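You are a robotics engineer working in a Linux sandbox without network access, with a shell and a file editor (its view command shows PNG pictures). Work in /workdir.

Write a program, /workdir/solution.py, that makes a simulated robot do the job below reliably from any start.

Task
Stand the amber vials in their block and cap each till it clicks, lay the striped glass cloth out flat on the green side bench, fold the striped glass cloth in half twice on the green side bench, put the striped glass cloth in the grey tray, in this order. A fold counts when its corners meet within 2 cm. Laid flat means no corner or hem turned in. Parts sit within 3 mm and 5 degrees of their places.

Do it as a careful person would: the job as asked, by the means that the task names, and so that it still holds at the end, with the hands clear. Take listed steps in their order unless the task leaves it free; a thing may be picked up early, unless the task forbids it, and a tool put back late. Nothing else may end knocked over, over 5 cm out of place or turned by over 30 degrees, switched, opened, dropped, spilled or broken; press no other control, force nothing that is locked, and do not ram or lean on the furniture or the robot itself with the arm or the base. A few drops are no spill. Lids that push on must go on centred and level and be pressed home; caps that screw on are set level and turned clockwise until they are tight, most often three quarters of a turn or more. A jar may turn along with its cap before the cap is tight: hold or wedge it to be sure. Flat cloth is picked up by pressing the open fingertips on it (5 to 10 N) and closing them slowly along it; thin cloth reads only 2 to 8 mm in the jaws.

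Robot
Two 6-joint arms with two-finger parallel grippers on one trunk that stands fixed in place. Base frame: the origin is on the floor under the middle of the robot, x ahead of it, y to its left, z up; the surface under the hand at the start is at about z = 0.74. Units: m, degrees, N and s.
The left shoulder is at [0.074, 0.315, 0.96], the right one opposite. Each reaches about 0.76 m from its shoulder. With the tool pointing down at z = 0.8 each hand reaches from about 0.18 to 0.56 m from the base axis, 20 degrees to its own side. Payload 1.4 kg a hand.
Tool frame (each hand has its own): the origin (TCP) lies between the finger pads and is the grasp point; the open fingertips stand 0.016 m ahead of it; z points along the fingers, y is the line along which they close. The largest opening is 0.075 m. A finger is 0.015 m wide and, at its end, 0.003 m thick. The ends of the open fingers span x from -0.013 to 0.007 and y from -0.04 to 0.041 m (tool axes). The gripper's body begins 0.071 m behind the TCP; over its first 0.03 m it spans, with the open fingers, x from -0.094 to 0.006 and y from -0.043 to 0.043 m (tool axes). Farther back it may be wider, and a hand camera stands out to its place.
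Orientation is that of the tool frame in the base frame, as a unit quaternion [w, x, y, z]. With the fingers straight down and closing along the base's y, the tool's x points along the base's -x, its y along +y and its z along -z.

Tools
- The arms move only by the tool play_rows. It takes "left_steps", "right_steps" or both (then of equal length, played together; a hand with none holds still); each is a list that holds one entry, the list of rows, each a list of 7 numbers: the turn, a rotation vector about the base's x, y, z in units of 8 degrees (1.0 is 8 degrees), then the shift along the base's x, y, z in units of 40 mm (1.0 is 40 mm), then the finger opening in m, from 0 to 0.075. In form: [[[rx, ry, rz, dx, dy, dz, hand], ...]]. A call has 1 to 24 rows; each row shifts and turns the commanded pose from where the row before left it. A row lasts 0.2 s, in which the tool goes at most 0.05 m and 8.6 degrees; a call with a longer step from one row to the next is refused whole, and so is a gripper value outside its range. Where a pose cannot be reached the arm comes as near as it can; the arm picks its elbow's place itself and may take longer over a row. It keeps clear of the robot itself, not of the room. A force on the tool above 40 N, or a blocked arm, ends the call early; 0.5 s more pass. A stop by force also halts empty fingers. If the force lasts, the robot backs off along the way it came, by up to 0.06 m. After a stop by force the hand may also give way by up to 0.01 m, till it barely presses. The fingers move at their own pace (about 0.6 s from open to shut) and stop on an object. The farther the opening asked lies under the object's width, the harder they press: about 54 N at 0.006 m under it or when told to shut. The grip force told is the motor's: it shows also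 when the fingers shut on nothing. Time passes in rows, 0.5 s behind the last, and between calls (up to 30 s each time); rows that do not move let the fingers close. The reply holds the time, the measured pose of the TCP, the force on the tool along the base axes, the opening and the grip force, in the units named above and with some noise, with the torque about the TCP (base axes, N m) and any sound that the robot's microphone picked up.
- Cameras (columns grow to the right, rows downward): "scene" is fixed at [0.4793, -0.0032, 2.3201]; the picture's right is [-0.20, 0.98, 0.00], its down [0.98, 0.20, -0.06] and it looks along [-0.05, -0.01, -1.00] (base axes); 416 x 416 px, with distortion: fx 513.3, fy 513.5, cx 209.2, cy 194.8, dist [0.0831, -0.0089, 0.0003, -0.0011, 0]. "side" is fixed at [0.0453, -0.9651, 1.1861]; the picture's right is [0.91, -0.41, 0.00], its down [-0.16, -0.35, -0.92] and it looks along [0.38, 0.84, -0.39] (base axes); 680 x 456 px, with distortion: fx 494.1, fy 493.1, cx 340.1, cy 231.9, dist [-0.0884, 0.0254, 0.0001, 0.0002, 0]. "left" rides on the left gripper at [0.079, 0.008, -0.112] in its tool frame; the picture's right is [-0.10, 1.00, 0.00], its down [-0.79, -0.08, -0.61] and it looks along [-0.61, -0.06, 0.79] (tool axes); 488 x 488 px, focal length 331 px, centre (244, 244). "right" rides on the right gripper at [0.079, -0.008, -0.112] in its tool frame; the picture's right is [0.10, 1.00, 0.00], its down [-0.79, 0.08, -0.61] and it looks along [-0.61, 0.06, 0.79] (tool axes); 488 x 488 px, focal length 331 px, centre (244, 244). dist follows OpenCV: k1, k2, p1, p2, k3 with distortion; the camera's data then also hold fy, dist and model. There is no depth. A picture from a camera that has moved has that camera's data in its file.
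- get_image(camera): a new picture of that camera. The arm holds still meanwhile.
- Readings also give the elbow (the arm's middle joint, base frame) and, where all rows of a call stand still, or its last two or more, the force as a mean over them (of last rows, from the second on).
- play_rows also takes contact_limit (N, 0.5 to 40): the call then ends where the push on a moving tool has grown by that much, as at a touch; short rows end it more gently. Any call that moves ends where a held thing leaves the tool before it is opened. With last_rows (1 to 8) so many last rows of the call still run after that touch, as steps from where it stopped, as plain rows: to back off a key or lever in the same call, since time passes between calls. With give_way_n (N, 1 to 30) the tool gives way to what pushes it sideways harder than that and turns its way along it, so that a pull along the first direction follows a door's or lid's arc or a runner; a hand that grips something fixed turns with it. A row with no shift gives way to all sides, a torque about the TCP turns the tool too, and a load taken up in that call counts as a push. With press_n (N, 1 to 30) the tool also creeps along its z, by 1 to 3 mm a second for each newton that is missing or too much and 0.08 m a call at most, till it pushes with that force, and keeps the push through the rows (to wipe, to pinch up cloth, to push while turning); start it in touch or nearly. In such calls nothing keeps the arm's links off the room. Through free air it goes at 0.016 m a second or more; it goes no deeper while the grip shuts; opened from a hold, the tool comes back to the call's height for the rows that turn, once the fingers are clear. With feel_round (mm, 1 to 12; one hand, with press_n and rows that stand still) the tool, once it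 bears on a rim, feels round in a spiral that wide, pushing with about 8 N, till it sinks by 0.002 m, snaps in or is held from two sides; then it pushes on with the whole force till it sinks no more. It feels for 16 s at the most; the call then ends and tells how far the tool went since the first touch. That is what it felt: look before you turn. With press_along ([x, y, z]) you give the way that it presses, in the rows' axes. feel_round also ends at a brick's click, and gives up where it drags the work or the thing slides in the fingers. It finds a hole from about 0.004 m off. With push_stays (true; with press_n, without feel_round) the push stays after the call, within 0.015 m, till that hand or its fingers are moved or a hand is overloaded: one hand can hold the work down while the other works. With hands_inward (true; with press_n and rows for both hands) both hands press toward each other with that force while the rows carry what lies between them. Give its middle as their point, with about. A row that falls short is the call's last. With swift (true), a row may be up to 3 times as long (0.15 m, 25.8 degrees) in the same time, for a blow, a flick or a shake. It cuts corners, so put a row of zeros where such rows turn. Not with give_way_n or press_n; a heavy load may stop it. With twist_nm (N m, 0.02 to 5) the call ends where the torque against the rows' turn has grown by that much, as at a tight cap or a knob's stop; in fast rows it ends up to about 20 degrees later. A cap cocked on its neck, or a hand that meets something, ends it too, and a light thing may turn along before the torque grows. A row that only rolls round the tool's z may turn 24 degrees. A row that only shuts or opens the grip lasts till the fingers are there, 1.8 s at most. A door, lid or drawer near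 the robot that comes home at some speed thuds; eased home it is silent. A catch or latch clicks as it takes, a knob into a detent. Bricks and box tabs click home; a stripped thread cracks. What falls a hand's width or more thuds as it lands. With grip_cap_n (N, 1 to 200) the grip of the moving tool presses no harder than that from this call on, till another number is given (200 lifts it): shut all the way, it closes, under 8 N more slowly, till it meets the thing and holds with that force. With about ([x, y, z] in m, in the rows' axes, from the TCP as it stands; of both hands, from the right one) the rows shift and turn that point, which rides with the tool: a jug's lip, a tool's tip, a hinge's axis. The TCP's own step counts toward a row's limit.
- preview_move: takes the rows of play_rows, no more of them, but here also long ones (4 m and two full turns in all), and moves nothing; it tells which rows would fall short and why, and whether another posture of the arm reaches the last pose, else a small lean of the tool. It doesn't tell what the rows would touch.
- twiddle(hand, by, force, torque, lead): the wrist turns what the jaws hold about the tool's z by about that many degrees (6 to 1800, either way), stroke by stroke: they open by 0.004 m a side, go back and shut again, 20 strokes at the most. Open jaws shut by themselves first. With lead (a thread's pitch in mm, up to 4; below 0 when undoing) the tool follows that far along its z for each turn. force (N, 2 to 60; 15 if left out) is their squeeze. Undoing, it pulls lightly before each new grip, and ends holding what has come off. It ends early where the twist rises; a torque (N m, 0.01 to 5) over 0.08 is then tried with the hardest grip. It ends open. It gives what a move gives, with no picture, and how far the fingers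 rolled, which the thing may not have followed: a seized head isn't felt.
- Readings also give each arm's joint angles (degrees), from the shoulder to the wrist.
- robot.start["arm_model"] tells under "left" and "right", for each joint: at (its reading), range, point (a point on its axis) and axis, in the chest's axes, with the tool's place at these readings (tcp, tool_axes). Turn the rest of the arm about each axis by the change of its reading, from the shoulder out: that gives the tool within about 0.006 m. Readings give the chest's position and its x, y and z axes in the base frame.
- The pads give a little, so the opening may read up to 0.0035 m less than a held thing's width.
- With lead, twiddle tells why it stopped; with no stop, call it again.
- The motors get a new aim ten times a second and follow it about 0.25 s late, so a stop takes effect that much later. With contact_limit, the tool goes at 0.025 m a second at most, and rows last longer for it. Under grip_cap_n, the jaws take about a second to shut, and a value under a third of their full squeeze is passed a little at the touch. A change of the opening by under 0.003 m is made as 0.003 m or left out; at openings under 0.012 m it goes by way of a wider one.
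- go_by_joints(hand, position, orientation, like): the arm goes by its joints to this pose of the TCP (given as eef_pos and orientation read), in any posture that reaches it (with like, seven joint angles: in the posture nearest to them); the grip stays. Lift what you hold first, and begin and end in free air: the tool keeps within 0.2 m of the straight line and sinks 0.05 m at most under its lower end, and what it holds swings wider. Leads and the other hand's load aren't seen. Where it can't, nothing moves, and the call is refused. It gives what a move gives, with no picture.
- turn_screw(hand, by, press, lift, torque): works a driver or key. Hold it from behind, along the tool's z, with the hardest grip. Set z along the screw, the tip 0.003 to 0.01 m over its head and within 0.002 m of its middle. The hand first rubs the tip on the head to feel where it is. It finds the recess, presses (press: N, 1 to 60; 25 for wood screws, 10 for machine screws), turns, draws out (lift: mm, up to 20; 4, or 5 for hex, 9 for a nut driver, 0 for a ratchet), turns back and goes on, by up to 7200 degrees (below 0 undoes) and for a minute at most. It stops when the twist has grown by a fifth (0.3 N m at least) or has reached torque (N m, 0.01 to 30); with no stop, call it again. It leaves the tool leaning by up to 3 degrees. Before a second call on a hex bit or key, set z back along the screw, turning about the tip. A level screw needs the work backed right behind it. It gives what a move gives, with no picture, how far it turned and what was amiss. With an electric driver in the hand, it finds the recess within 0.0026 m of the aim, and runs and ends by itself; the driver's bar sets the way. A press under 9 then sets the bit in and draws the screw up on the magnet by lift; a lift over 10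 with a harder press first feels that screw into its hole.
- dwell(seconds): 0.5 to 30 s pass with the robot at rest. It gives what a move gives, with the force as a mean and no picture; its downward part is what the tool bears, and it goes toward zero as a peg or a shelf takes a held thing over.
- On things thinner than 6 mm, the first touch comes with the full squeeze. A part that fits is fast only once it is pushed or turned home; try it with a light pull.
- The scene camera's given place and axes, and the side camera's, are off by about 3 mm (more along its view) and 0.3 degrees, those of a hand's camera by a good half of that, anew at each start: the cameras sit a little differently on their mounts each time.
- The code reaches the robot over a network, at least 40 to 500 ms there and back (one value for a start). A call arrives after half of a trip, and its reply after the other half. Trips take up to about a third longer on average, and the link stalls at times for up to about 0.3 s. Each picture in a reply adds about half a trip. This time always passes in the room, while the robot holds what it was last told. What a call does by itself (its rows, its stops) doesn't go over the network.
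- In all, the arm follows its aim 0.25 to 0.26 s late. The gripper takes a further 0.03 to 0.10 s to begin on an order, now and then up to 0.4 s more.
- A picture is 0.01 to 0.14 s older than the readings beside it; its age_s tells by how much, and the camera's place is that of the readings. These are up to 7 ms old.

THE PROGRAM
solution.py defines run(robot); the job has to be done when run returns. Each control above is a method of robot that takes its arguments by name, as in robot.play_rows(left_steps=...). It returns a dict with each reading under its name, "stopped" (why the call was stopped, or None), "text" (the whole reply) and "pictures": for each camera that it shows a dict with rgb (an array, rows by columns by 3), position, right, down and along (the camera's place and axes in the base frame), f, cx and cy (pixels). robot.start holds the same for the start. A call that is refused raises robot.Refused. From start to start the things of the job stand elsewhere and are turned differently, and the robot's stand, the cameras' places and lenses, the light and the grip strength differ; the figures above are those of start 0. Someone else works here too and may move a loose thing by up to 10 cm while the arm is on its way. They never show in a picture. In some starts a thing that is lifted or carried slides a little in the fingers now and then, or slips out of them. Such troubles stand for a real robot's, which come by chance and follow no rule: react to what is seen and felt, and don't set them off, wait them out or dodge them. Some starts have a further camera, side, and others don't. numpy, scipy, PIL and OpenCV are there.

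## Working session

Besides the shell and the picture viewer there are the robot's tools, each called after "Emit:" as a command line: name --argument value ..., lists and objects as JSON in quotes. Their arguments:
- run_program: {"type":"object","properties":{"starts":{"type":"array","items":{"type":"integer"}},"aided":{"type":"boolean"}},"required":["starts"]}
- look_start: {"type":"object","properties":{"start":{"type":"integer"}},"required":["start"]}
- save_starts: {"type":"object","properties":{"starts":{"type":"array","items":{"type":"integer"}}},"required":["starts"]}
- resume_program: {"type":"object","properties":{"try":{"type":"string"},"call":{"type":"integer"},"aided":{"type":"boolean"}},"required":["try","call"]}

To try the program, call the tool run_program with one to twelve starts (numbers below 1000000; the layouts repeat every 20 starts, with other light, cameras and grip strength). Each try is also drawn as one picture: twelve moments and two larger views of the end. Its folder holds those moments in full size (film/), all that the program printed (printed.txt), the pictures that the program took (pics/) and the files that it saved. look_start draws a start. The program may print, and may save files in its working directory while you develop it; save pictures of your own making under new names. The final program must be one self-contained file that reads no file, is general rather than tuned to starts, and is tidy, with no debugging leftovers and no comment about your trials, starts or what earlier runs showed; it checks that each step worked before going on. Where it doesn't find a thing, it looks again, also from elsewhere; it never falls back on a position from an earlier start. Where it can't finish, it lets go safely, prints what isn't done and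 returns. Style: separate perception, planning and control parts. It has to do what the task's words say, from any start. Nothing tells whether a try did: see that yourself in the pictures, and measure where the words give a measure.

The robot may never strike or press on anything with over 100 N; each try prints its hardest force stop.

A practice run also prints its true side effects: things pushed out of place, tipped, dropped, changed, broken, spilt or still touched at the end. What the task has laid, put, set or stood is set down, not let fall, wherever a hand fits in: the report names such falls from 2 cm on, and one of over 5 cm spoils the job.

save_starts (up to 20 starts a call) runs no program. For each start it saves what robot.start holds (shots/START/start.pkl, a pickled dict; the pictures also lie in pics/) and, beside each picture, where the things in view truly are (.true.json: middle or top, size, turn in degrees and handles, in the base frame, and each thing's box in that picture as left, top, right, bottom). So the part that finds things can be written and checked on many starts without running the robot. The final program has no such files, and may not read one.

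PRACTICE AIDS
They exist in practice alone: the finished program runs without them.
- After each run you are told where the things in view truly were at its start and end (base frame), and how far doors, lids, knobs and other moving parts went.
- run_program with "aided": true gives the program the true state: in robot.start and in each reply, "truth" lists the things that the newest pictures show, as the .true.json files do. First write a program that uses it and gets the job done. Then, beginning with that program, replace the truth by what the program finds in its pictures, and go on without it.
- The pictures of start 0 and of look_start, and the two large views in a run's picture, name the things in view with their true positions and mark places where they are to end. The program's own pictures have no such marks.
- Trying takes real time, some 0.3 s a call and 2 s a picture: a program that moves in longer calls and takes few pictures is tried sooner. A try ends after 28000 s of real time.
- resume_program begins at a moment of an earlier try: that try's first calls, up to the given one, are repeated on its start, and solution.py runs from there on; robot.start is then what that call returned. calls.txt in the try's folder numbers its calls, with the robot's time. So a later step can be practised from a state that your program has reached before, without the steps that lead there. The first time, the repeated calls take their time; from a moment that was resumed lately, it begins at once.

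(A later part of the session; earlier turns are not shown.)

```bash
cd /workdir; ls; ls src dev; wc -l src/* solution.py; cat dev/e12.py; cat dev/mk.sh
```

```text
__pycache__
dev
pics
runs
shots
solution.py
src
start0
dev:
alt.py
cal.pkl
cal.py
cal_true.pkl
crop.py
dry.py
e1.py
e10.py
e11.py
e12.py
e2.py
e3.py
e4.py
e5.py
e6.py
e7.py
e8.py
e9.py
k0.py
ld.py
lib.py
m0.png
m1.png
m2.png
m3.png
m4.png
mk.sh
mo.py
mont.py
old_ctrl.py
pnp.pkl
rp.py
t_b.py
t_b2.py
t_c.py
t_col.py
t_d.py
t_e.py
t_f.py
t_fit.py
t_g.py
t_g2.py
t_h.py
t_heap.py
t_j.py
t_k.py
t_k2.py
t_lag.py
t_lay.py
t_m.py
t_map.py
t_o.py
t_p.py
t_pnp.py
t_r2.py
t_room.py
t_s.py
t_stiff.py
t_str.py
t_tip.py
t_v.py
t_v2.py
t_w.py
t_z.py
t_z2.py
tickets
v.png
x_cloth.py
x_core.py
x_log.py

src:
a_geom.py
b_cam.py
b_survey.py
b_things.py
b_ucloth.py
c_plan.py
c_uplan.py
d_ctrl.py
d_ucloth.py
e_job.py
e_ucloth.py
   186 src/a_geom.py
   164 src/b_cam.py
   220 src/b_survey.py
   146 src/b_things.py
   165 src/b_ucloth.py
   152 src/c_plan.py
    88 src/c_uplan.py
   164 src/d_ctrl.py
    96 src/d_ucloth.py
   373 src/e_job.py
   326 src/e_ucloth.py
  2164 solution.py
  4244 total
exec(open('/workdir/dev/x_cloth.py').read())
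def go(R):
    W=workplace(R); C=ClothWork(W); k=START//20
    OPT.update(mid=(.05,.04,.06)[k%3],second=(.07,.06)[k%2],stow=k%4,lean=(45,45,30)[k%3]); note(OPT)
    C.tray.clear(C.gap()[1]-CLOTH_LENGTH-.075); note('gap',C.gap(),C.middle())
    folded=-1; near=True; passes=0
    while W.arms.reading['t']<620:
        try:
            seen,views=C.look(); q=Quad(seen)
            note('Q %.2f'%seen.area,np.round(q.sides*1e3),np.round(q.angles),'%.0f %.0f'%(q.bulge*1e3,q.dent*1e3),q.is_open(),q.is_flat(),len(views))
            if q.is_flat() or q.is_open() and passes>=3 and seen.area>.9: C.fold_lengthwise(q); folded=1
            elif folded==1 and .4<seen.area<.6: C.fold_across(q); folded=2
            elif folded==2 and seen.area<.35:
                C.tray.put_back(); C.stow(q); break
            elif q.is_open(): passes+=1; C.relay(q,near); near=not near
            else: near=True; C.untangle(ClothMap(views,W.survey,strict=True))
        except Trouble as t:
            note('TROUBLE',t); C.let_go()
    C.tips.park('left'); V=C.views({'right':at_height(W.survey.tray.pose,.744)},.36); show(ClothMap(V,W.survey,.748,with_tray=True),'end'); truth('end','right')
#!/bin/bash
# mk.sh exp [rundir]: builds solution.py for an experiment
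cd /workdir
cat src/a_geom.py src/b_cam.py src/b_survey.py src/b_things.py $(ls src/b_u*.py src/[c-e]_*.py 2>/dev/null) dev/x_log.py > solution.py
if [ -n "$2" ]; then python3 - "$2" >> solution.py <<'PY'
import pickle,sys
s=pickle.load(open(sys.argv[1]+'/log.pkl','rb'))[0][2]
print('START0=',repr(pickle.dumps(s)))
PY
fi
cat dev/$1.py >> solution.py
python3 -m py_compile solution.py
```

```bash
cd /workdir; cat src/e_ucloth.py
```

```text
# =====================================================================================================
# The job: the tray and the cloth
# =====================================================================================================

AHEAD, LEFT = vec(1, 0, 0), vec(0, 1, 0)
TRAY_FLOOR = BENCH_Z + 0.004
OPT = dict(mid=0.05, lean=45, second=0.07, stow=0)


class TrayWork:
    """Slides the tray aside where the cloth needs the room, and back again."""

    def __init__(self, place, tips):
        self.place, self.tips, self.arms, self.model = place, tips, place.arms, place.models["right"]
        self.tray, self.home = place.survey.tray, None

    def rim(self, pose=None):
        return self.tray.placed(rectangle(TRAY_SIZE, TRAY_TOP, 0.01, 0.006)[0], None if pose is None else (*pose, 0))

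    def find(self):
        """Looks where the tray stands now."""
        tray, before = self.tray, self.tray.pose
        for turn in (0, 30, -30):
            pose = gaze(self.model, at_height(before, TRAY_TOP), 0.46, turn, 0, 130)
            if pose is None:
                continue
            self.tips.go({"right": pose})
            view = self.arms.picture("right")
            for start in (before, None):
                tray.pose = find_box(view, TRAY_SIZE, TRAY_TOP - 0.01, range(-45, 46, 5))[1] if start is None else start
                if tray.pose is not None and tray.follow(view, (14, 8, 4, 2)) > 0.5:
                    note("tray", tray.pose, "%.2f" % tray.agreement(view), turn, start is None)
                    return
        tray.pose = before
        raise Trouble("the tray was not found")

    def slide(self, goal):
        """Holds the tray's left wall and leads it along the bench to the pose."""
        arms, start = self.arms, self.tray.pose
        wall = vec(0, TRAY_SIZE[1] / 2 - 0.003, BENCH_Z + 0.012)
        for tilt in range(0, 46, 5):
            poses = [(self.tray.placed(wall, (*pose, 0)) - R @ TIP, R) for pose in np.linspace(start, goal, 5)
                     for R in [tool_axes(np.degrees(pose[2]), tilt)]]
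            if min(self.model.margin(p + z * UP, R) for p, R in poses for z in (0, 0.05)) > 3:
                break
        else:
            raise Trouble("the tray is out of reach")
        self.tips.go({"right": (poses[0][0] + 0.035 * UP, poses[0][1])}, 0.03)
        arms.settle("right", within=0.002)
        stopped = arms.move("right", *poses[0], speed=0.04)
        if not stopped and arms.pose("right")[0][2] < poses[0][0][2] + 0.008:
            arms.send({"right": [(*arms.told["right"], opening) for opening in (0.02, 0.012, 0.006, 0)]})
            note("  rim", arms.opening("right"))
            if arms.opening("right") > 0.0005:
                arms.through([{"right": pose} for pose in poses[1:]], speed=0.06)
            arms.relax("right")
            arms.hold({"right": 0.025}, rows=2)
        arms.move("right", *moved(self.model, arms.goal["right"], 0.05 * UP), speed=0.08)
        self.tray.pose = vec(*goal)

    def bring(self, goal):
        for _ in range(4):
            if norm((self.tray.pose - goal) / (0.015, 0.012, 0.08)) < 1:
                return
            self.slide(goal)
            self.find()
        raise Trouble("the tray could not be moved")

    def clear(self, limit):
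        """Gets the tray to the right of this y."""
        self.find()
        if self.rim()[:, 1].max() > limit + 0.012:
            self.home = self.tray.pose if self.home is None else self.home
            y = max(limit - TRAY_SIZE[1] / 2, self.place.survey.ends[0] + TRAY_SIZE[1] / 2)
            self.bring(vec(self.tray.pose[0], min(y, self.tray.pose[1]), 0))

    def put_back(self):
        self.find()
        if self.home is not None:
            self.bring(self.home)


class ClothWork:
    """Spreads the cloth, folds it twice and puts it in the tray."""

    def __init__(self, place):
        self.place, self.arms, self.survey, self.models = place, place.arms, place.survey, place.models
        self.tips = Fingertips(self.arms)
        self.tray = TrayWork(place, self.tips)
        self.near, self.tries = max(self.survey.bench.pose[0] + 0.025, 0.26), 0
        self.lie = {hand: 0.0 for hand in HANDS}

    def gap(self):
        """The y of the tray's and of the block's side of the free stretch of bench."""
        return self.tray.rim()[:, 1].max(), self.survey.block.placed(rectangle(BLOCK_SIZE, 0, 1.0, 0)[0])[:, 1].min()

    def middle(self):
        right, left = self.gap()
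        slack = max((left - right - CLOTH_LENGTH) / 2 - 0.05, 0)
        return (left + right) / 2 + float(np.clip(-(left + right) / 2, -slack, slack))

    def spot(self, ahead, left=0.0, height=0.0):
        """A point measured from the middle of the near edge of the cloth's place."""
        return vec(self.near + ahead, self.middle() + left, BENCH_Z + height)

    def room(self):
        posts = [(x, y, 0.026, BLOCK_TOP + 0.04) for x, y, _ in self.survey.block.placed(hole_centres())]
        return Room(posts + [(x, y, 0.004, TRAY_TOP) for x, y, _ in self.tray.rim()], self.survey)

    def nearer_hand(self, point):
        return min(HANDS, key=lambda hand: self.models[hand].distance(point))

    def views(self, targets, distance=0.42):
        """Pictures from above of {hand: point}."""
        poses = {h: gaze(self.models[h], p, distance, -self.models[h].radial(p), 0, 110) for h, p in targets.items()}
        poses = {hand: pose for hand, pose in poses.items() if pose is not None}
        if poses:
            self.tips.go(poses)
        return [self.arms.picture(hand) for hand in poses]

    def look(self, **options):
        """Maps the cloth, looking on where its outline runs out of sight or where it is not found."""
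        views = [view for ahead in (0.07, 0.26) for view in self.views({h: self.spot(ahead, 0.17 * SIDE[h]) for h in HANDS})]
        elsewhere = [self.spot(0.15, -0.45), self.spot(0.15, 0.45), self.spot(0.42)]
        for _ in range(4):
            seen = ClothMap(views, self.survey, **options)
            unseen = seen.unseen_rim() if seen.found() else []
            if seen.found() and len(unseen) < 8 or not seen.found() and not elsewhere:
                break
            target = unseen[len(unseen) // 2] if seen.found() else elsewhere.pop(0)
            hand = self.nearer_hand(target)
            self.tips.park(other(hand))
            views += self.views({hand: target})
        show(seen, "look")
        if not seen.found():
            raise Trouble("the cloth was not found")
        return seen, views

    def pinch_place(self, hand, point, outward, **options):
        """Plans a pinch that closes across the outward direction, and notes how the cloth will lie in the hand."""
        place = plan_pinch(self.models[hand], self.room(), point, outward, **options)[1]
        if place is None:
            raise Trouble("the cloth is out of reach")
        self.lie[hand] = outward - place[3]
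        return place

    def holding(self, hand, point, outward):
        """The place at which the held part of the cloth points as nearly this way as the wrist allows."""
        radial = self.models[hand].radial(point)
        return vec(*point, radial + np.clip(wrap(outward - self.lie[hand] - radial), -100, 100), 0)

    def grab_tip(self, hand, seen, tip, depth=0.028, wide=0.05):
        inward = seen.inward(tip)
        place = self.pinch_place(hand, tip + depth * inward, bearing(-inward))
        show(seen, "tip", place)
        self.tips.grab({hand: place}, wide)

    def grab_heap(self, seen):
        """Pinches the crumpled cloth where it sticks out. Tells with which hand."""
        options = []
        for rank, tip in enumerate(seen.tips()[:5]):
            point, hand = tip + 0.03 * seen.inward(tip), self.nearer_hand(tip)
            options.append((plan_pinch(self.models[hand], self.room(), point, bearing(-seen.inward(tip)))[0] + 0.5 * rank, rank, hand))
        _, rank, hand = sorted(options)[self.tries % min(len(options), 3)]
        self.tries += 1
        self.tips.park(other(hand))
        self.grab_tip(hand, seen, seen.tips()[rank], 0.03, 0.06)
        return hand

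    def grab_tail(self, holder):
        """Hangs the cloth from one hand and lays its lower part out, so that the other can pinch the lowest corner."""
        tips, side, taker = self.tips, SIDE[holder], other(holder)
        low, high = (-0.15, -0.02) if holder == "left" else (-0.12, 0.15)
        start, way = self.spot(0.21, float(np.clip(-self.middle(), low, high))), direction(130 * side)
        heading, top, lower = self.models[holder].radial(start), 0.57, 0.0
        tips.park(taker)
        for _ in range(3):
            foot = start + 0.3 * way
            path = start + top * UP, start + (top - lower) * UP, foot + (top - 0.3 - lower) * UP
            tips.carry(tips.raised([holder], 0.27), *[{holder: vec(*p, heading, 0)} for p in path])
            seen = ClothMap(self.views({taker: start + 0.04 * way}, 0.36), self.survey)
            length = (foot - seen.extreme(-way)) @ way if seen.found() else 0.0
            note("  tail %.3f" % length)
            if length > 0.17:
                self.grab_tip(taker, seen, seen.extreme(-way))
                return
            show(seen, "short")
            tips.park(taker)
            lower = min(lower + 0.28 - max(length, 0.1), 0.24)
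        raise Trouble("the cloth's lowest corner was not found")

    def pair(self, centre, apart, outward):
        """Places for both hands on either side of the centre, with the left one's cloth pointing outward this way."""
        return {h: self.holding(h, centre + SIDE[h] * apart / 2 * LEFT, SIDE[h] * outward) for h in HANDS}

    def stretch(self, centre, apart, most, outward):
        """Lifts the cloth with both hands and parts them until it is taut. Tells how far apart they then are."""
        tips = self.tips
        tips.carry(tips.raised(HANDS, 0.2), self.pair(centre, apart, outward))
        while True:
            got = norm(tips.tip("left") - tips.tip("right"))
            if got < apart - 0.014 or apart > most:
                break
            apart += 0.025
            tips.carry(self.pair(centre, apart, outward))
        note("  taut %.3f %.3f" % (apart, got)); truth("taut")
        tips.carry(self.pair(centre, got, outward))
        return got

    def lay_pair(self, ends, way, hang, **options):
        paths = {h: plan_lay(end[:3], way, hang, end[3], **options) for h, end in ends.items()}
        self.tips.carry({h: paths[h][0] for h in HANDS}, speed=0.12)
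        self.arms.hold({h: 0.0 for h in HANDS}, rows=4)
        self.tips.carry(*[{h: paths[h][k] for h in HANDS} for k in (1, 2)], speed=0.12)

    def untangle(self, seen):
        """Gets from any heap to the two ends of a diagonal, from there to a long edge, and lays the cloth by that."""
        tips, holder = self.tips, self.grab_heap(seen)
        for _ in range(3):
            self.grab_tail(holder)
            apart = self.stretch(self.spot(0.17, -0.02, 0.32), 0.3, 0.6, 70)
            if apart > 0.495:
                break
            tips.release(holder)
            holder = other(holder)
        else:
            raise Trouble("the cloth's diagonal was not found")
        taker = self.nearer_hand(self.spot(0.2))
        tips.carry(self.pair(self.spot(0.3, -0.02, 0.3), apart, 70), self.pair(self.spot(0.0, -0.02, 0.07), apart - 0.02, 70), speed=0.12)
        tips.release(taker)
        seen = ClothMap(self.views({taker: self.spot(0.2, 0.1 * SIDE[taker])}), self.survey)
        if not seen.found():
            raise Trouble("the cloth was not found")
        self.grab_tip(taker, seen, seen.extreme(direction(28 * SIDE[taker])), wide=0.045)
        apart = self.stretch(self.spot(0.1, 0, 0.36), 0.3, 0.5, 45)
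        if not 0.37 < apart < 0.48:
            raise Trouble("the hands did not get a long edge")
        self.lay_pair(self.pair(self.spot(CLOTH_WIDTH - 0.015), apart, 45), AHEAD, CLOTH_WIDTH - 0.01, drag=0.02)
        tips.release(*HANDS)

    def relay(self, quad, from_near):
        """Lifts the open cloth by its two near or its two far corners, and lays it again."""
        numbers, outward, end, way = ((0, 1), 135, 0.02, -AHEAD) if from_near else ((3, 2), 45, CLOTH_WIDTH - 0.015, AHEAD)
        places = {h: self.pinch_place(h, quad.inside(number, 0.019), SIDE[h] * outward) for h, number in zip(HANDS, numbers)}
        self.tips.grab(places, 0.04)
        apart = self.stretch(self.spot(0.17, 0, 0.36), min(norm((places["left"] - places["right"])[:2]) - 0.03, 0.38), 0.5, outward)
        self.lay_pair(self.pair(self.spot(end), apart, outward), way, CLOTH_WIDTH - 0.01, drag=0.02)
        self.tips.release(*HANDS)

    def fold_lengthwise(self, quad):
        """Lifts the flat cloth by the ends of its long middle line and lays it down doubled."""
        tips, wide = self.tips, OPT["mid"]
        places = {h: self.pinch_place(h, quad.midline(h, 0.022), bearing(-SIDE[h] * quad.left), slack=30) for h in HANDS}
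        tips.hover(places, wide)
        for hand in HANDS:
            close = ClothMap([self.arms.picture(hand, border=3)], self.survey, cell=0.001, around=places[hand])
            better = close.stripe_near(places[hand][:3] - SIDE[hand] * 0.015 * quad.left, quad.ahead, quad.hem_side())
            note("  stripe", hand, None if better is None else round(better * 1e3, 1))
            places[hand][:3] += (better or 0.0) * quad.ahead
        self.arms.through([tips.over(places, 0.012)], speed=0.05)
        self.arms.settle(*HANDS, within=0.0015)
        tips.pinch(places, wide)
        apart, hang = norm((places["left"] - places["right"])[:2]), CLOTH_WIDTH / 2 - wide / 2
        tips.carry({h: places[h] + (0, 0, hang + 0.03, 0, 0) for h in HANDS}, speed=0.1)
        truth("hanging")
        self.lay_pair(self.pair(vec(max(self.near + 0.05, 0.35), self.middle(), BENCH_Z), apart, -90), -AHEAD, hang, lean=OPT["lean"])
        tips.release(*HANDS)

    def lay_single(self, hand, options, hang, **how):
        """Lays what hangs from one hand by the first of the options (end, way, heading) that the arm can follow."""
        paths = (plan_lay(end, way, hang, heading, **how) for end, way, heading in options)
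        path = next((path for path in paths if reachable(self.models[hand], path)), None)
        if path is None:
            raise Trouble("the cloth's place is out of reach")
        note("  lay", path[0], path[-1])
        self.tips.carry({hand: path[0] + (0, 0, 0.035, 0, 0)}, {hand: path[0]}, speed=0.1)
        self.arms.hold({hand: 0.0}, rows=5)
        truth("hanging", hand)
        self.tips.carry(*[{hand: place} for place in path[1:]], speed=0.1)
        truth("laid", hand)
        self.tips.release(hand)

    def fold_across(self, quad):
        """Lifts both layers of the strip by its middle and lays it down doubled again."""
        tips, wide, hand = self.tips, OPT["second"], self.nearer_hand(quad.centre)
        point = np.mean([quad.seen.span(quad.centre + depth * quad.ahead, quad.left) for depth in (0, 0.025, 0.05)], axis=(0, 1))
        point -= ((point - quad.centre) @ quad.ahead - 0.005) * quad.ahead
        place, hang = vec(*point, bearing(quad.ahead), 0), CLOTH_LENGTH / 2 - wide / 2
        tips.park(other(hand))
        tips.hover({hand: place}, wide)
        self.arms.settle(hand)
        truth("middle %s" % np.round(point * 1e3))
        tips.pinch({hand: place}, wide)
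        tips.carry({hand: place + (0, 0, hang + 0.05, 0, 0)}, speed=0.1)
        beside = self.tray.rim(self.tray.home)[:, 1].max() + 0.15
        end = vec(max(self.near + 0.03, 0.33), max(beside, -0.1 if hand == "right" else 0.0), BENCH_Z)
        self.lay_single(hand, [(end, -AHEAD, -90 * SIDE[hand])], hang, lean=OPT["lean"])

    def stow(self, quad):
        """Takes the folded cloth by its last crease and lays it in the tray."""
        tips, tray, crease = self.tips, self.survey.tray, quad.seen.span(quad.centre, quad.ahead)[0]
        depth, wide, turn = [(0.012, 0.05, 90), (0.022, 0.07, 90), (0.02, 0.065, 0), (0.045, 0.075, 90)][OPT["stow"]]
        place, hang = vec(*(crease + depth * quad.ahead), bearing(quad.ahead) + turn, 0), CLOTH_LENGTH / 2 - 0.025
        tips.park("left")
        tips.grab({"right": place}, wide)
        tips.carry({"right": place + vec(*(0.1 * quad.ahead + (hang + 0.06) * UP), 0, 0)}, speed=0.1)
        yaw = float(np.degrees(tray.pose[2]))
        options = [(tray.placed((0.1 * way, 0, TRAY_FLOOR)), way * direction(yaw), yaw + heading)
                   for way in (-1, 1) for heading in (turn, -turn)]
        self.lay_single("right", options, hang, lean=35 if turn else 0, drag=0.0)

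    def let_go(self):
        """After a step that did not work: lowers what is held onto the bench and frees the hands."""
        arms, tips = self.arms, self.tips
        holders = [hand for hand in HANDS if tips.holds(hand)]
        try:
            if holders and max(tips.tip(hand)[2] for hand in holders) > BENCH_Z + 0.05:
                places = self.pair(self.spot(0.1, 0, 0.03), 0.3 if len(holders) > 1 else 0.1, 45)
                tips.carry(*[{h: places[h] + (0, 0, height, 0, 0) for h in holders} for height in (0.25, 0)])
        except Trouble:
            pass
        low = [hand for hand in HANDS if arms.jaws[hand] == 0 or tips.tip(hand)[2] < BENCH_Z + 0.05]
        if low:
            tips.release(*low)
```

```bash
cd /workdir; cat src/d_ucloth.py src/c_uplan.py
```

```text
class Fingertips:
    """Pinches cloth and carries it."""

    def __init__(self, arms):
        self.arms, self.turn = arms, {hand: vec(0, 0) for hand in HANDS}

    def place(self, hand):
        p, R = self.arms.goal[hand]
        return vec(*(p + R @ TIP), *self.turn[hand])

    def tip(self, hand):
        p, R = self.arms.pose(hand)
        return p + R @ TIP

    def raised(self, hands, height):
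        """The hands' places, but at least this high over the bench."""
        return {h: np.maximum(self.place(h), (-np.inf, -np.inf, BENCH_Z + height, -np.inf, -np.inf)) for h in hands}

    def holds(self, hand):
        return self.arms.jaws[hand] == 0 and self.arms.opening(hand) > 0.0002

    def go(self, poses, jaws=OPEN):
        """Takes empty hands to {hand: pose}, well above all that is on the bench."""
        arms, height = self.arms, BENCH_Z + 0.12

        def high(hand, pose):
            return pose if pose[0][2] > height - 0.01 else moved(arms.model[hand], pose, (height - pose[0][2]) * UP)

        stations = [{h: high(h, arms.goal[h]) for h in poses if arms.goal[h][0][2] <= height - 0.01},
                    {h: (*high(h, pose), jaws) for h, pose in poses.items()},
                    {h: pose for h, pose in poses.items() if pose[0][2] <= height - 0.01}]
        stopped = arms.through([station for station in stations if station], speed=0.22)
        if stopped:
            raise Trouble("the hands were stopped: " + stopped)

    def park(self, *hands):
        self.go({hand: lookout(self.arms.model[hand], 45, 45) for hand in hands})

    def carry(self, *stops, speed=0.15):
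        """Moves hands that hold the cloth through stops, each {hand: place}."""
        arms, hands = self.arms, list(stops[0])
        places = {h: np.array([self.place(h)] + [stop[h] for stop in stops]) for h in hands}
        steps = [np.diff(places[h], axis=0) for h in hands]
        seconds = np.max([np.maximum(np.linalg.norm(s[:, :3], axis=1) / speed, np.linalg.norm(s[:, 3:], axis=1) / 35)
                          for s in steps], axis=0)
        counts = np.maximum(np.ceil(seconds / ROW_TIME), 1).astype(int)
        poses = {h: plan_carry(arms.model[h], arms.goal[h], places[h], counts) for h in hands}
        if any(track is None for track in poses.values()):
            note(places)
            raise Trouble("a place is out of reach")
        self.turn.update({h: places[h][-1, 3:] for h in hands})
        stopped = arms.follow({h: [(p, R, 0.0) for p, R in poses[h]] for h in hands})
        if stopped:
            raise Trouble("the hands were stopped: " + stopped)
        if not all(map(self.holds, hands)):
            raise Trouble("the cloth slipped out of the fingers")

    def over(self, places, height):
        poses = {h: pinch_pose(self.arms.model[h], at_height(place, BENCH_Z + 0.02), place[3]) for h, place in places.items()}
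        if any(pose is None for pose in poses.values()):
            raise Trouble("the cloth is out of reach")
        rises = {h: (places[h][2] - BENCH_Z + height - 0.02) * UP for h in places}
        return {h: (p + rises[h], R) if height < 0.021 else moved(self.arms.model[h], (p, R), rises[h]) for h, (p, R) in poses.items()}

    def hover(self, places, wide):
        """Brings the open fingertips close over {hand: place}."""
        self.go(self.over(places, 0.05), wide)
        self.arms.through([self.over(places, 0.015)], speed=0.1)
        self.arms.settle(*places, within=0.002)

    def pinch(self, places, wide, press=7.0):
        """From hovering, presses the fingertips on the cloth, shuts them slowly and lifts them a little."""
        arms = self.arms
        arms.through([self.over(places, -0.001)], speed=0.04)
        arms.push({h: -(press - np.clip(arms.force(h)[2], 0, 5)) * UP for h in places}, rows=2)
        note("  pressed", *[(h, np.round((self.tip(h) - places[h][:3]) * 1e3), int(places[h][3]), arms.force(h)[2]) for h in places])
        openings = np.r_[np.linspace(wide, 0, int(wide / 0.007) + 2)[1:], 0, 0]
        arms.send({h: [(*arms.told[h], opening) for opening in openings] for h in places})
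        arms.through([self.over(places, 0.02)], speed=0.06)
        note("  lifted", *[(h, arms.opening(h)) for h in places])
        self.turn.update({h: place[3:] for h, place in places.items()})
        if not all(map(self.holds, places)):
            raise Trouble("the fingers did not catch the cloth")

    def grab(self, places, wide):
        self.hover(places, wide)
        self.pinch(places, wide)

    def release(self, *hands, wide=0.025):
        """Opens the fingers and draws them back."""
        arms = self.arms
        arms.send({h: [(*arms.told[h], opening) for opening in (0.008, 0.016, wide)] for h in hands})
        back = {h: moved(arms.model[h], arms.goal[h], 0.01 * UP - 0.045 * arms.goal[h][1][:, 2]) for h in hands}
        arms.through([back], speed=0.1)


# =====================================================================================================
# Planning: holding cloth at the fingertips. A place is (x, y, z, heading, roll) of a hand's fingertips.
# =====================================================================================================

TIP = vec(0.003, 0.0, 0.016)
SIDE = {"left": 1.0, "right": -1.0}


def other(hand):
    return HANDS[1 - HANDS.index(hand)]


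def least_tilt(model, tip, axes_at, most):
    """The pose with the fingertips here and the least tilt that the arm reaches, or None."""
    def reached(tilt):
        R = axes_at(tilt)
        return model.margin(tip - R @ TIP, R) > 3

    good = next((tilt for tilt in sorted(range(-30, most + 1, 5), key=abs) if reached(tilt)), None)
    if good is None:
        return None
    bad = good - 5 * np.sign(good)
    for _ in range(4):
        good, bad = ((good + bad) / 2, bad) if reached((good + bad) / 2) else (good, (good + bad) / 2)
    return tip - axes_at(good) @ TIP, axes_at(good)


def pinch_pose(model, tip, heading):
    """Both fingertips level, closing across the heading."""
    return least_tilt(model, tip, lambda tilt: tool_axes(heading, tilt), 45)


def leaning(model, tip, axes):
    """The hand with these axes, but leaning along the line from its arm's base as far as it must."""
    axis = np.cross(direction(model.radial(tip)), UP)
    return least_tilt(model, tip, lambda tilt: rot(np.radians(tilt) * axis) @ axes, 45 if tip[2] < BENCH_Z + 0.04 else 110)


def carry_pose(model, place):
    return leaning(model, place[:3], tool_axes(place[3], 0, place[4]))


def moved(model, pose, by):
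    """The pose shifted by so much, leaning if it must."""
    p, R = pose
    return leaning(model, p + R @ TIP + by, R) or (p + by, R)


def plan_carry(model, start, stops, counts):
    """Poses from the start pose through the places, with so many rows from each to the next; None if out of reach."""
    places = np.vstack([np.linspace(a, b, count + 1)[1:] for a, b, count in zip(stops, stops[1:], counts)])
    poses = [carry_pose(model, place) for place in np.vstack([stops[0], places])]
    if any(pose is None for pose in poses):
        return None
    first = rotvec(start[1] @ poses[0][1].T)
    fade = min(1 + np.degrees(norm(first)) / 5, len(places))
    axes = [rot(first * max(1 - row / fade, 0)) @ R for row, (_, R) in enumerate(poses)][1:]
    return [(place[:3] - R @ TIP, R) for place, R in zip(places, axes)]


def plan_pinch(model, room, point, wish, slack=90):
    """(cost, place) for pinching at the point with a heading near the wish or its opposite."""
    cloud, best = hand_cloud(model, 0.06), (np.inf, None)
    for turn in sorted(range(-slack, slack + 1, 15), key=abs):
        for flip in (0, 180):
            twist = wrap(wish + turn + flip - model.radial(point))
            cost, heading = (turn / 35) ** 2 + flip / 360 + max(abs(twist) - 100, 0) / 20, model.radial(point) + twist
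            pose = pinch_pose(model, at_height(point, BENCH_Z + 0.02), heading) if cost < best[0] else None
            if pose is not None:
                gap = room.clearance(pose[0] - 0.02 * UP + cloud @ pose[1].T)
                cost += np.degrees(np.arccos(np.clip(-pose[1][2, 2], -1, 1))) / 25 + (3 * max(1 - gap / 0.01, 0)) ** 2
                if cost < best[0]:
                    best = (cost, vec(*point, heading, 0))
    return best


def plan_lay(end, way, hang, heading, lean=0.0, drag=0.03):
    """Places for laying what hangs this far below the fingertips, so that it trails as they go along way to the end."""
    start = end - (hang + drag + 0.025) * way + (hang + 0.025) * UP
    last = end + (0.008 + 0.0002 * lean) * UP
    roll = lean * np.sign(np.cross(way, direction(heading))[2])
    return [vec(*start, heading, 0), vec(*(0.6 * start + 0.4 * last), heading, 0), vec(*last, heading, roll)]


def reachable(model, places):
    return all(carry_pose(model, place) is not None for a, b in zip(places, places[1:]) for place in np.linspace(a, b, 4))
```

```bash
cd /workdir; cat src/b_ucloth.py; cat dev/x_log.py
```

```text
# =====================================================================================================
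# Perception: the cloth
# =====================================================================================================

CLOTH_LENGTH, CLOTH_WIDTH, STRIPE_WIDTH = 0.474, 0.336, 0.009


def heap_posts(views, survey):
    """The crumpled cloth as posts: the largest patch where no picture shows the bare bench or a landmark."""
    near, y = survey.bench.pose[0], survey.block.pose[1]
    plan = Plan((near + 0.01, y - 0.7), (near + BENCH_DEPTH - 0.01, y + 0.1), 0.008)
    levels = np.array([greenness(view, plan.pixels(view, BENCH_Z + 0.004)) for view in views])
    mask = np.any(levels < 0.4, axis=0) & ~np.any(levels > 0.6, axis=0)
    mask &= ~survey.block.covers(plan.xy, BLOCK_SIZE, 0.015) & ~survey.tray.covers(plan.xy, TRAY_SIZE, 0.02)
    depth = ndimage.distance_transform_edt(largest(ndimage.binary_opening(mask, iterations=2))) * plan.cell
    return [(*plan.xy[i, j], 0.004, BENCH_Z + min(1.2 * depth[i, j], 0.07)) for i, j in np.argwhere(depth > 0)
            if depth[i, j] < 0.02 or i % 2 == j % 2 == 0]


def shows_cloth(view):
    """Per pixel, 1 on the cloth, which is warm in colour, and 0 on the green bench, the cool tray and dark things."""
    levels = 1 - view.green / view.bench_green, (view.red + view.amber + 0.05) / 0.1, view.light - view.bench_light + 1.7
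    return np.clip(np.min(levels, axis=0), 0, 1)


def prism(points, top):
    return np.array([at_height(point, z) for point in points for z in (BENCH_Z, top)])


class ClothMap:
    """The cloth seen from above, pieced together from pictures. If strict, any one picture can rule a place out."""

    def __init__(self, views, survey, z=BENCH_Z + 0.002, strict=False, cell=0.002, around=None, with_tray=False):
        near, block, self.survey = survey.bench.pose[0], survey.block, survey
        low, high = (near + 0.002, survey.tray.pose[1] - 0.25), (near + BENCH_DEPTH - 0.01, block.pose[1] + 0.3)
        plan = self.plan = Plan(low, high, cell) if around is None else Plan(around[:2] - 0.1, around[:2] + 0.1, cell)
        solids = [prism(block.placed(rectangle(BLOCK_SIZE, 0, 1.0, 0)[0]), BLOCK_TOP)]
        solids += [prism(circle(0.014, 8)[0] + centre, BLOCK_TOP + 0.04) for centre in block.placed(hole_centres())]
        solids += [] if with_tray else [prism(survey.tray.placed(rectangle(TRAY_SIZE, 0, 1.0, 0.008)[0]), TRAY_TOP)]
        weights, layers = [], []
        for view in map(copy.copy, views):
            view.clear = view.clear.copy()
            for solid in solids:
                if ((solid - view.position) @ view.axes[:, 2]).min() > 0.02:
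                    view.hide(solid, 1)
            inside = cv2.distanceTransform(np.pad(view.clear, 1).astype(np.uint8), cv2.DIST_L2, 3)[1:-1, 1:-1]
            pixels, height = plan.pixels(view, z).astype(np.float32), view.position[2] - z
            seen = cv2.remap(np.dstack([inside, shows_cloth(view), view.red]).astype(np.float32), pixels, None, cv2.INTER_LINEAR)
            spread = np.sum((plan.xy - view.position[:2]) ** 2, axis=-1)
            weights.append(np.clip(seen[..., 0] / 15 - 0.07, 0, 1) ** 2 * height ** 6 / (height ** 2 + spread) ** 5)
            layers.append(seen[..., 1:])
        weights, layers = np.array(weights), np.array(layers)
        self.known = weights.max(axis=0) > 0
        self.cover, self.red = np.sum(weights[..., None] * layers, axis=0).T.swapaxes(1, 2) / np.maximum(weights.sum(axis=0), 1e-12)
        if strict:
            self.cover = np.where(weights > 0, layers[..., 0], 1).min(axis=0) * self.known
        self.mask = ndimage.binary_fill_holes(largest(ndimage.binary_opening(self.cover > 0.5)))
        self.cells = np.pad(plan.xy[self.mask], ((0, 0), (0, 1)), constant_values=BENCH_Z)
        self.area = len(self.cells) * plan.cell ** 2 / (CLOTH_LENGTH * CLOTH_WIDTH)
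        rims = cv2.findContours(self.mask.astype(np.uint8), cv2.RETR_EXTERNAL, cv2.CHAIN_APPROX_NONE)[0]
        self.outline = np.array([plan.point(index[::-1]) for rim in rims for index in rim[:, 0]]).reshape(-1, 3)

    def at(self, layer, points):
        return ndimage.map_coordinates(layer.astype(np.float32), self.plan.index(points).T, order=1)

    def found(self):
        return self.area > 0.03 and np.mean(self.red[self.mask] > 0.2) > 0.02

    def unseen_rim(self):
        """The points of the outline beyond which the pictures show nothing."""
        rim, survey = self.outline, self.survey
        beside = survey.tray.covers(rim, TRAY_SIZE, 0.02) | survey.block.covers(rim, BLOCK_SIZE, 0.025)
        return rim[(self.at(ndimage.binary_dilation(~self.known, iterations=2), rim) > 0.5) & ~beside]

    def extreme(self, way):
        return self.outline[np.argmax(self.outline @ way)]

    def inward(self, point, radius=0.05):
        """The direction from a point of the outline into the cloth."""
        return unit(self.cells[np.linalg.norm(self.cells - point, axis=1) < radius].mean(axis=0) - point)

    def tips(self):
        """The points of the outline that stick out, the farthest first."""
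        reach = np.linalg.norm(self.outline - self.cells.mean(axis=0), axis=1)
        found = np.nonzero(reach == ndimage.maximum_filter1d(reach, 51, mode="wrap"))[0]
        return self.outline[found[np.argsort(-reach[found])]]

    def runs(self, layer, level, start, end):
        """(from, to) in metres for each stretch of the line from start to end where the layer is above the level."""
        steps = np.arange(0, norm(end - start), 0.0005)
        above = np.r_[False, self.at(layer, start + steps[:, None] * unit(end - start)) > level, False]
        return 0.0005 * (np.nonzero(np.diff(above))[0].reshape(-1, 2) - 0.5)

    def span(self, point, way, reach=0.35):
        """The two places where the line through a point of the cloth leaves it."""
        runs = self.runs(np.where(ndimage.binary_erosion(self.mask, iterations=2), 1, self.cover), 0.5,
                         point - reach * way, point + reach * way) - reach
        run = runs[np.argmax(runs[:, 1] - runs[:, 0])] if len(runs) else np.zeros(2)
        return point + run[:, None] * way

    def stripe_near(self, point, across, hem_side):
        """How far from the point the hem's side of the nearest stripe is, or None."""
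        runs = self.runs(self.red, 0.3, point - 0.028 * across, point + 0.028 * across) - 0.028
        found = [run.mean() + hem_side * STRIPE_WIDTH / 2 for run in runs if 0.005 < run[1] - run[0] < 0.014]
        return min(found, key=abs, default=None)


class Quad:
    """The cloth's outline as four corners: near left, near right, far right and far left."""

    def __init__(self, seen):
        self.seen, rim = seen, seen.outline
        turn = (cv2.minAreaRect(rim[:, :2].astype(np.float32))[2] + 45) % 90 - 45
        self.ahead, self.left = direction(turn), direction(turn + 90)
        numbers = [int(np.argmax(rim @ direction(turn + angle))) for angle in (135, 225, 315, 45)]
        self.corners = rim[numbers]
        self.centre = self.corners.mean(axis=0)
        self.sides = np.linalg.norm(np.roll(self.corners, -1, axis=0) - self.corners, axis=1)
        self.angles = np.array([self.angle(number) for number in numbers])
        chords = self.corners[:, :2].astype(np.float32)
        offsets = np.array([-cv2.pointPolygonTest(chords, (float(x), float(y)), True) for x, y, _ in rim])
        self.bulge, self.dent = offsets.max(), -offsets.min()

    def angle(self, number, radius=0.035):
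        rim = np.roll(self.seen.outline, -number, axis=0)
        beyond = rim[np.linalg.norm(rim - rim[0], axis=1) > radius] - rim[0]
        return float(np.degrees(np.arccos(np.clip(unit(beyond[0]) @ unit(beyond[-1]), -1, 1)))) if len(beyond) else 180.0

    def inside(self, number, depth):
        """The point at this depth from both edges of a corner."""
        corner = self.corners[number]
        return corner + depth * sum(unit(self.corners[(number + step) % 4] - corner) for step in (-1, 1))

    def stripes(self, hand, depth=0.03):
        """Across the cloth at the hand's end: the near and the far edge, and the stripes' distances from the near one."""
        near, far = (self.inside(number, depth) for number in ((0, 3) if hand == "left" else (1, 2)))
        near, far = self.seen.span((near + far) / 2, unit(far - near))
        runs = self.seen.runs(self.seen.red, 0.25, near, far)
        return near, far, runs[runs[:, 1] - runs[:, 0] > 0.002].mean(axis=1)

    def hem_side(self):
        """1 if the red hem is the far edge, -1 if it is the near one."""
        near, far = self.seen.span(self.centre, self.ahead)
        found = self.seen.runs(self.seen.red, 0.25, near, far).mean(axis=1)
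        return 1 if len(found) and norm(far - near) - found[-1] < found[0] else -1

    def midline(self, hand, depth):
        """Where the long middle line, which runs along the hem's side of the fourth stripe, is at this depth."""
        near, far, found = self.stripes(hand, depth)
        offsets = found + self.hem_side() * STRIPE_WIDTH / 2 - norm(far - near) / 2
        return (near + far) / 2 + unit(far - near) * min(offsets[np.abs(offsets) < 0.02], key=abs, default=0.0)

    def is_open(self):
        """Whether most of the cloth lies open, its long side from left to right."""
        return self.seen.area > 0.72 and min(self.sides[::2]) > 0.36 and max(self.sides[1::2]) < 0.40

    def flaws(self):
        """For each corner, by how many tolerances the open cloth's outline there differs from that of a flat one."""
        short = np.abs(self.sides - np.tile((CLOTH_LENGTH, CLOTH_WIDTH), 2)) / np.tile((0.03, 0.02), 2)
        return np.max([(self.angles - 90) / 22, short, np.roll(short, 1)], axis=0)

    def is_flat(self):
        return self.seen.area > 0.92 and self.flaws().max() < 1 and self.bulge < 0.02 and self.dent < 0.025


import pickle, time, json
np.set_printoptions(precision=4, suppress=True, linewidth=160)
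_LOG=open('note.txt','w')
def note(*a):
    print(*a,file=_LOG); _LOG.flush()
class Log:
    def __init__(s,robot):
        s.r=robot; s.Refused=robot.Refused; s.start=robot.start; s.log=[('start',{},s.slim(robot.start))]; s.n=0; s.truth=robot.start.get('truth'); s.t0=time.time()
    def slim(s,r):
        r=dict(r); r['pictures']={c:{k:v for k,v in p.items() if k!='rgb'} for c,p in r.get('pictures',{}).items()}; return r
    def __getattr__(s,n):
        def f(**k):
            t=time.time()
            r=getattr(s.r,n)(**k); r['real']=time.time()-t; s.log.append((n,k,s.slim(r))); s.n+=1
            if r.get('truth'): s.truth=r['truth']
            ex={a:b for a,b in r.items() if not (a.startswith(('left_','right_','chest','stopped in')) or 'allow a turn' in a or a in('text','t','truth','pictures','real','taken')) and b is not None}
            if ex: note('   #%d t=%s %s'%(s.n,r.get('t'),n),ex)
            return r
        return f
    def save(s):
        pickle.dump(s.log,open('log.pkl','wb')); note('real time',time.time()-s.t0)
    def thing(s,name): return [t for t in s.truth if name in t['name']]
_DBG=[]; _R=[]
def dbg(view,things,name,mark=None):
    im=view.rgb[:,:,::-1].copy(); im[view.clear==0]=im[view.clear==0]*0.7+(40,0,0); k=2
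    im=cv2.resize(im,None,fx=k,fy=k,interpolation=cv2.INTER_CUBIC); px=[]
    for K,f,a in things: px+=list(view.project(f+K.outline(view.position-f-0.5*K.height*a,a)[0]))
    if mark is not None: px+=list(view.project(mark.outline(view)[1]))
    for q in px: cv2.circle(im,tuple(int(round(v)) for v in np.clip((q+0.5)*k-0.5,-99,1999)),1,(0,255,255),-1)
    cv2.imwrite('d%03d_%s.png'%(_R[0].n,name),im[60:620,200:760])
def truth_near(p):
    t=[t for t in (_R[0].truth or []) if 'centre' in t]
    if not t: return ''
    t=sorted(t,key=lambda t:norm(np.array(t['centre'])-p))[:2]
    return [(a['name'][:7],np.round((np.array(a['centre'])-p)*1e3).astype(int).tolist()[:2],a.get('foot_top_z'),a.get('tilt')) for a in t if norm((np.array(a['centre'])-p)[:2])<0.02]
def run(robot):
    R=Log(robot); _R.append(R)
    try: go(R)
    except Exception:
        import traceback; note(traceback.format_exc()); print(traceback.format_exc()[-300:])
    finally: R.save()
def cloth_truth():
    c=_R[0].thing('cloth') if _R[0].truth else []
    return (np.array(c[0]['own_corners']),c[0]) if c else (None,None)
def tell(tag):
    C,c=cloth_truth()
    if C is None: return note('T',tag,'#',_R[0].n)
    d=lambda i,j:int(norm(C[i]-C[j])*1e3)
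    note('T',tag,'#',_R[0].n,'t',_R[0].log[-1][2].get('t'),str(np.round(C*1e3).astype(int).tolist()).replace(' ',''),c['lies_open'],'top',c['top_z'],'d01,32,03,12,02,13',d(0,1),d(3,2),d(0,3),d(1,2),d(0,2),d(1,3))
def truth(tag,cam='side'):
    R=_R[0]
    if not R.truth: return
    for k in {cam,'side'}:
        if k in R.start['pictures']: cv2.imwrite('s%03d_%s_%s.png'%(R.n,tag.split()[0],k),R.get_image(camera=k)['pictures'][k]['rgb'][:,:,::-1])
    if 'side' not in R.start['pictures']: R.get_image(camera='scene')
    tell(tag)
def show(m,tag,place=None):
    im=np.dstack([m.cover*200*(m.red<.25)]*2+[m.cover*200]).astype(np.uint8); im[~m.known]=(90,40,0); im[m.known&(m.cover<.1)]=(40,70,40)
    im=cv2.resize(im,None,fx=2,fy=2,interpolation=cv2.INTER_NEAREST); f=lambda P:tuple(((m.plan.index(P)[::-1]+.5)*2).astype(int).tolist())
    C,c=cloth_truth()
    for p in ([] if C is None else C): cv2.circle(im,f(p),3,(0,255,255),-1)
    if place is not None: cv2.line(im,f(place[:3]+.025*direction(place[3]+90)),f(place[:3]-.025*direction(place[3]+90)),(255,0,255),2)
    j=f(m.cells.mean(0))[0] if len(m.cells) else 600; cv2.imwrite('m%03d_%s.png'%(_R[0].n,tag),im[:500,max(j-310,0):j+310]); tell(tag)
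```

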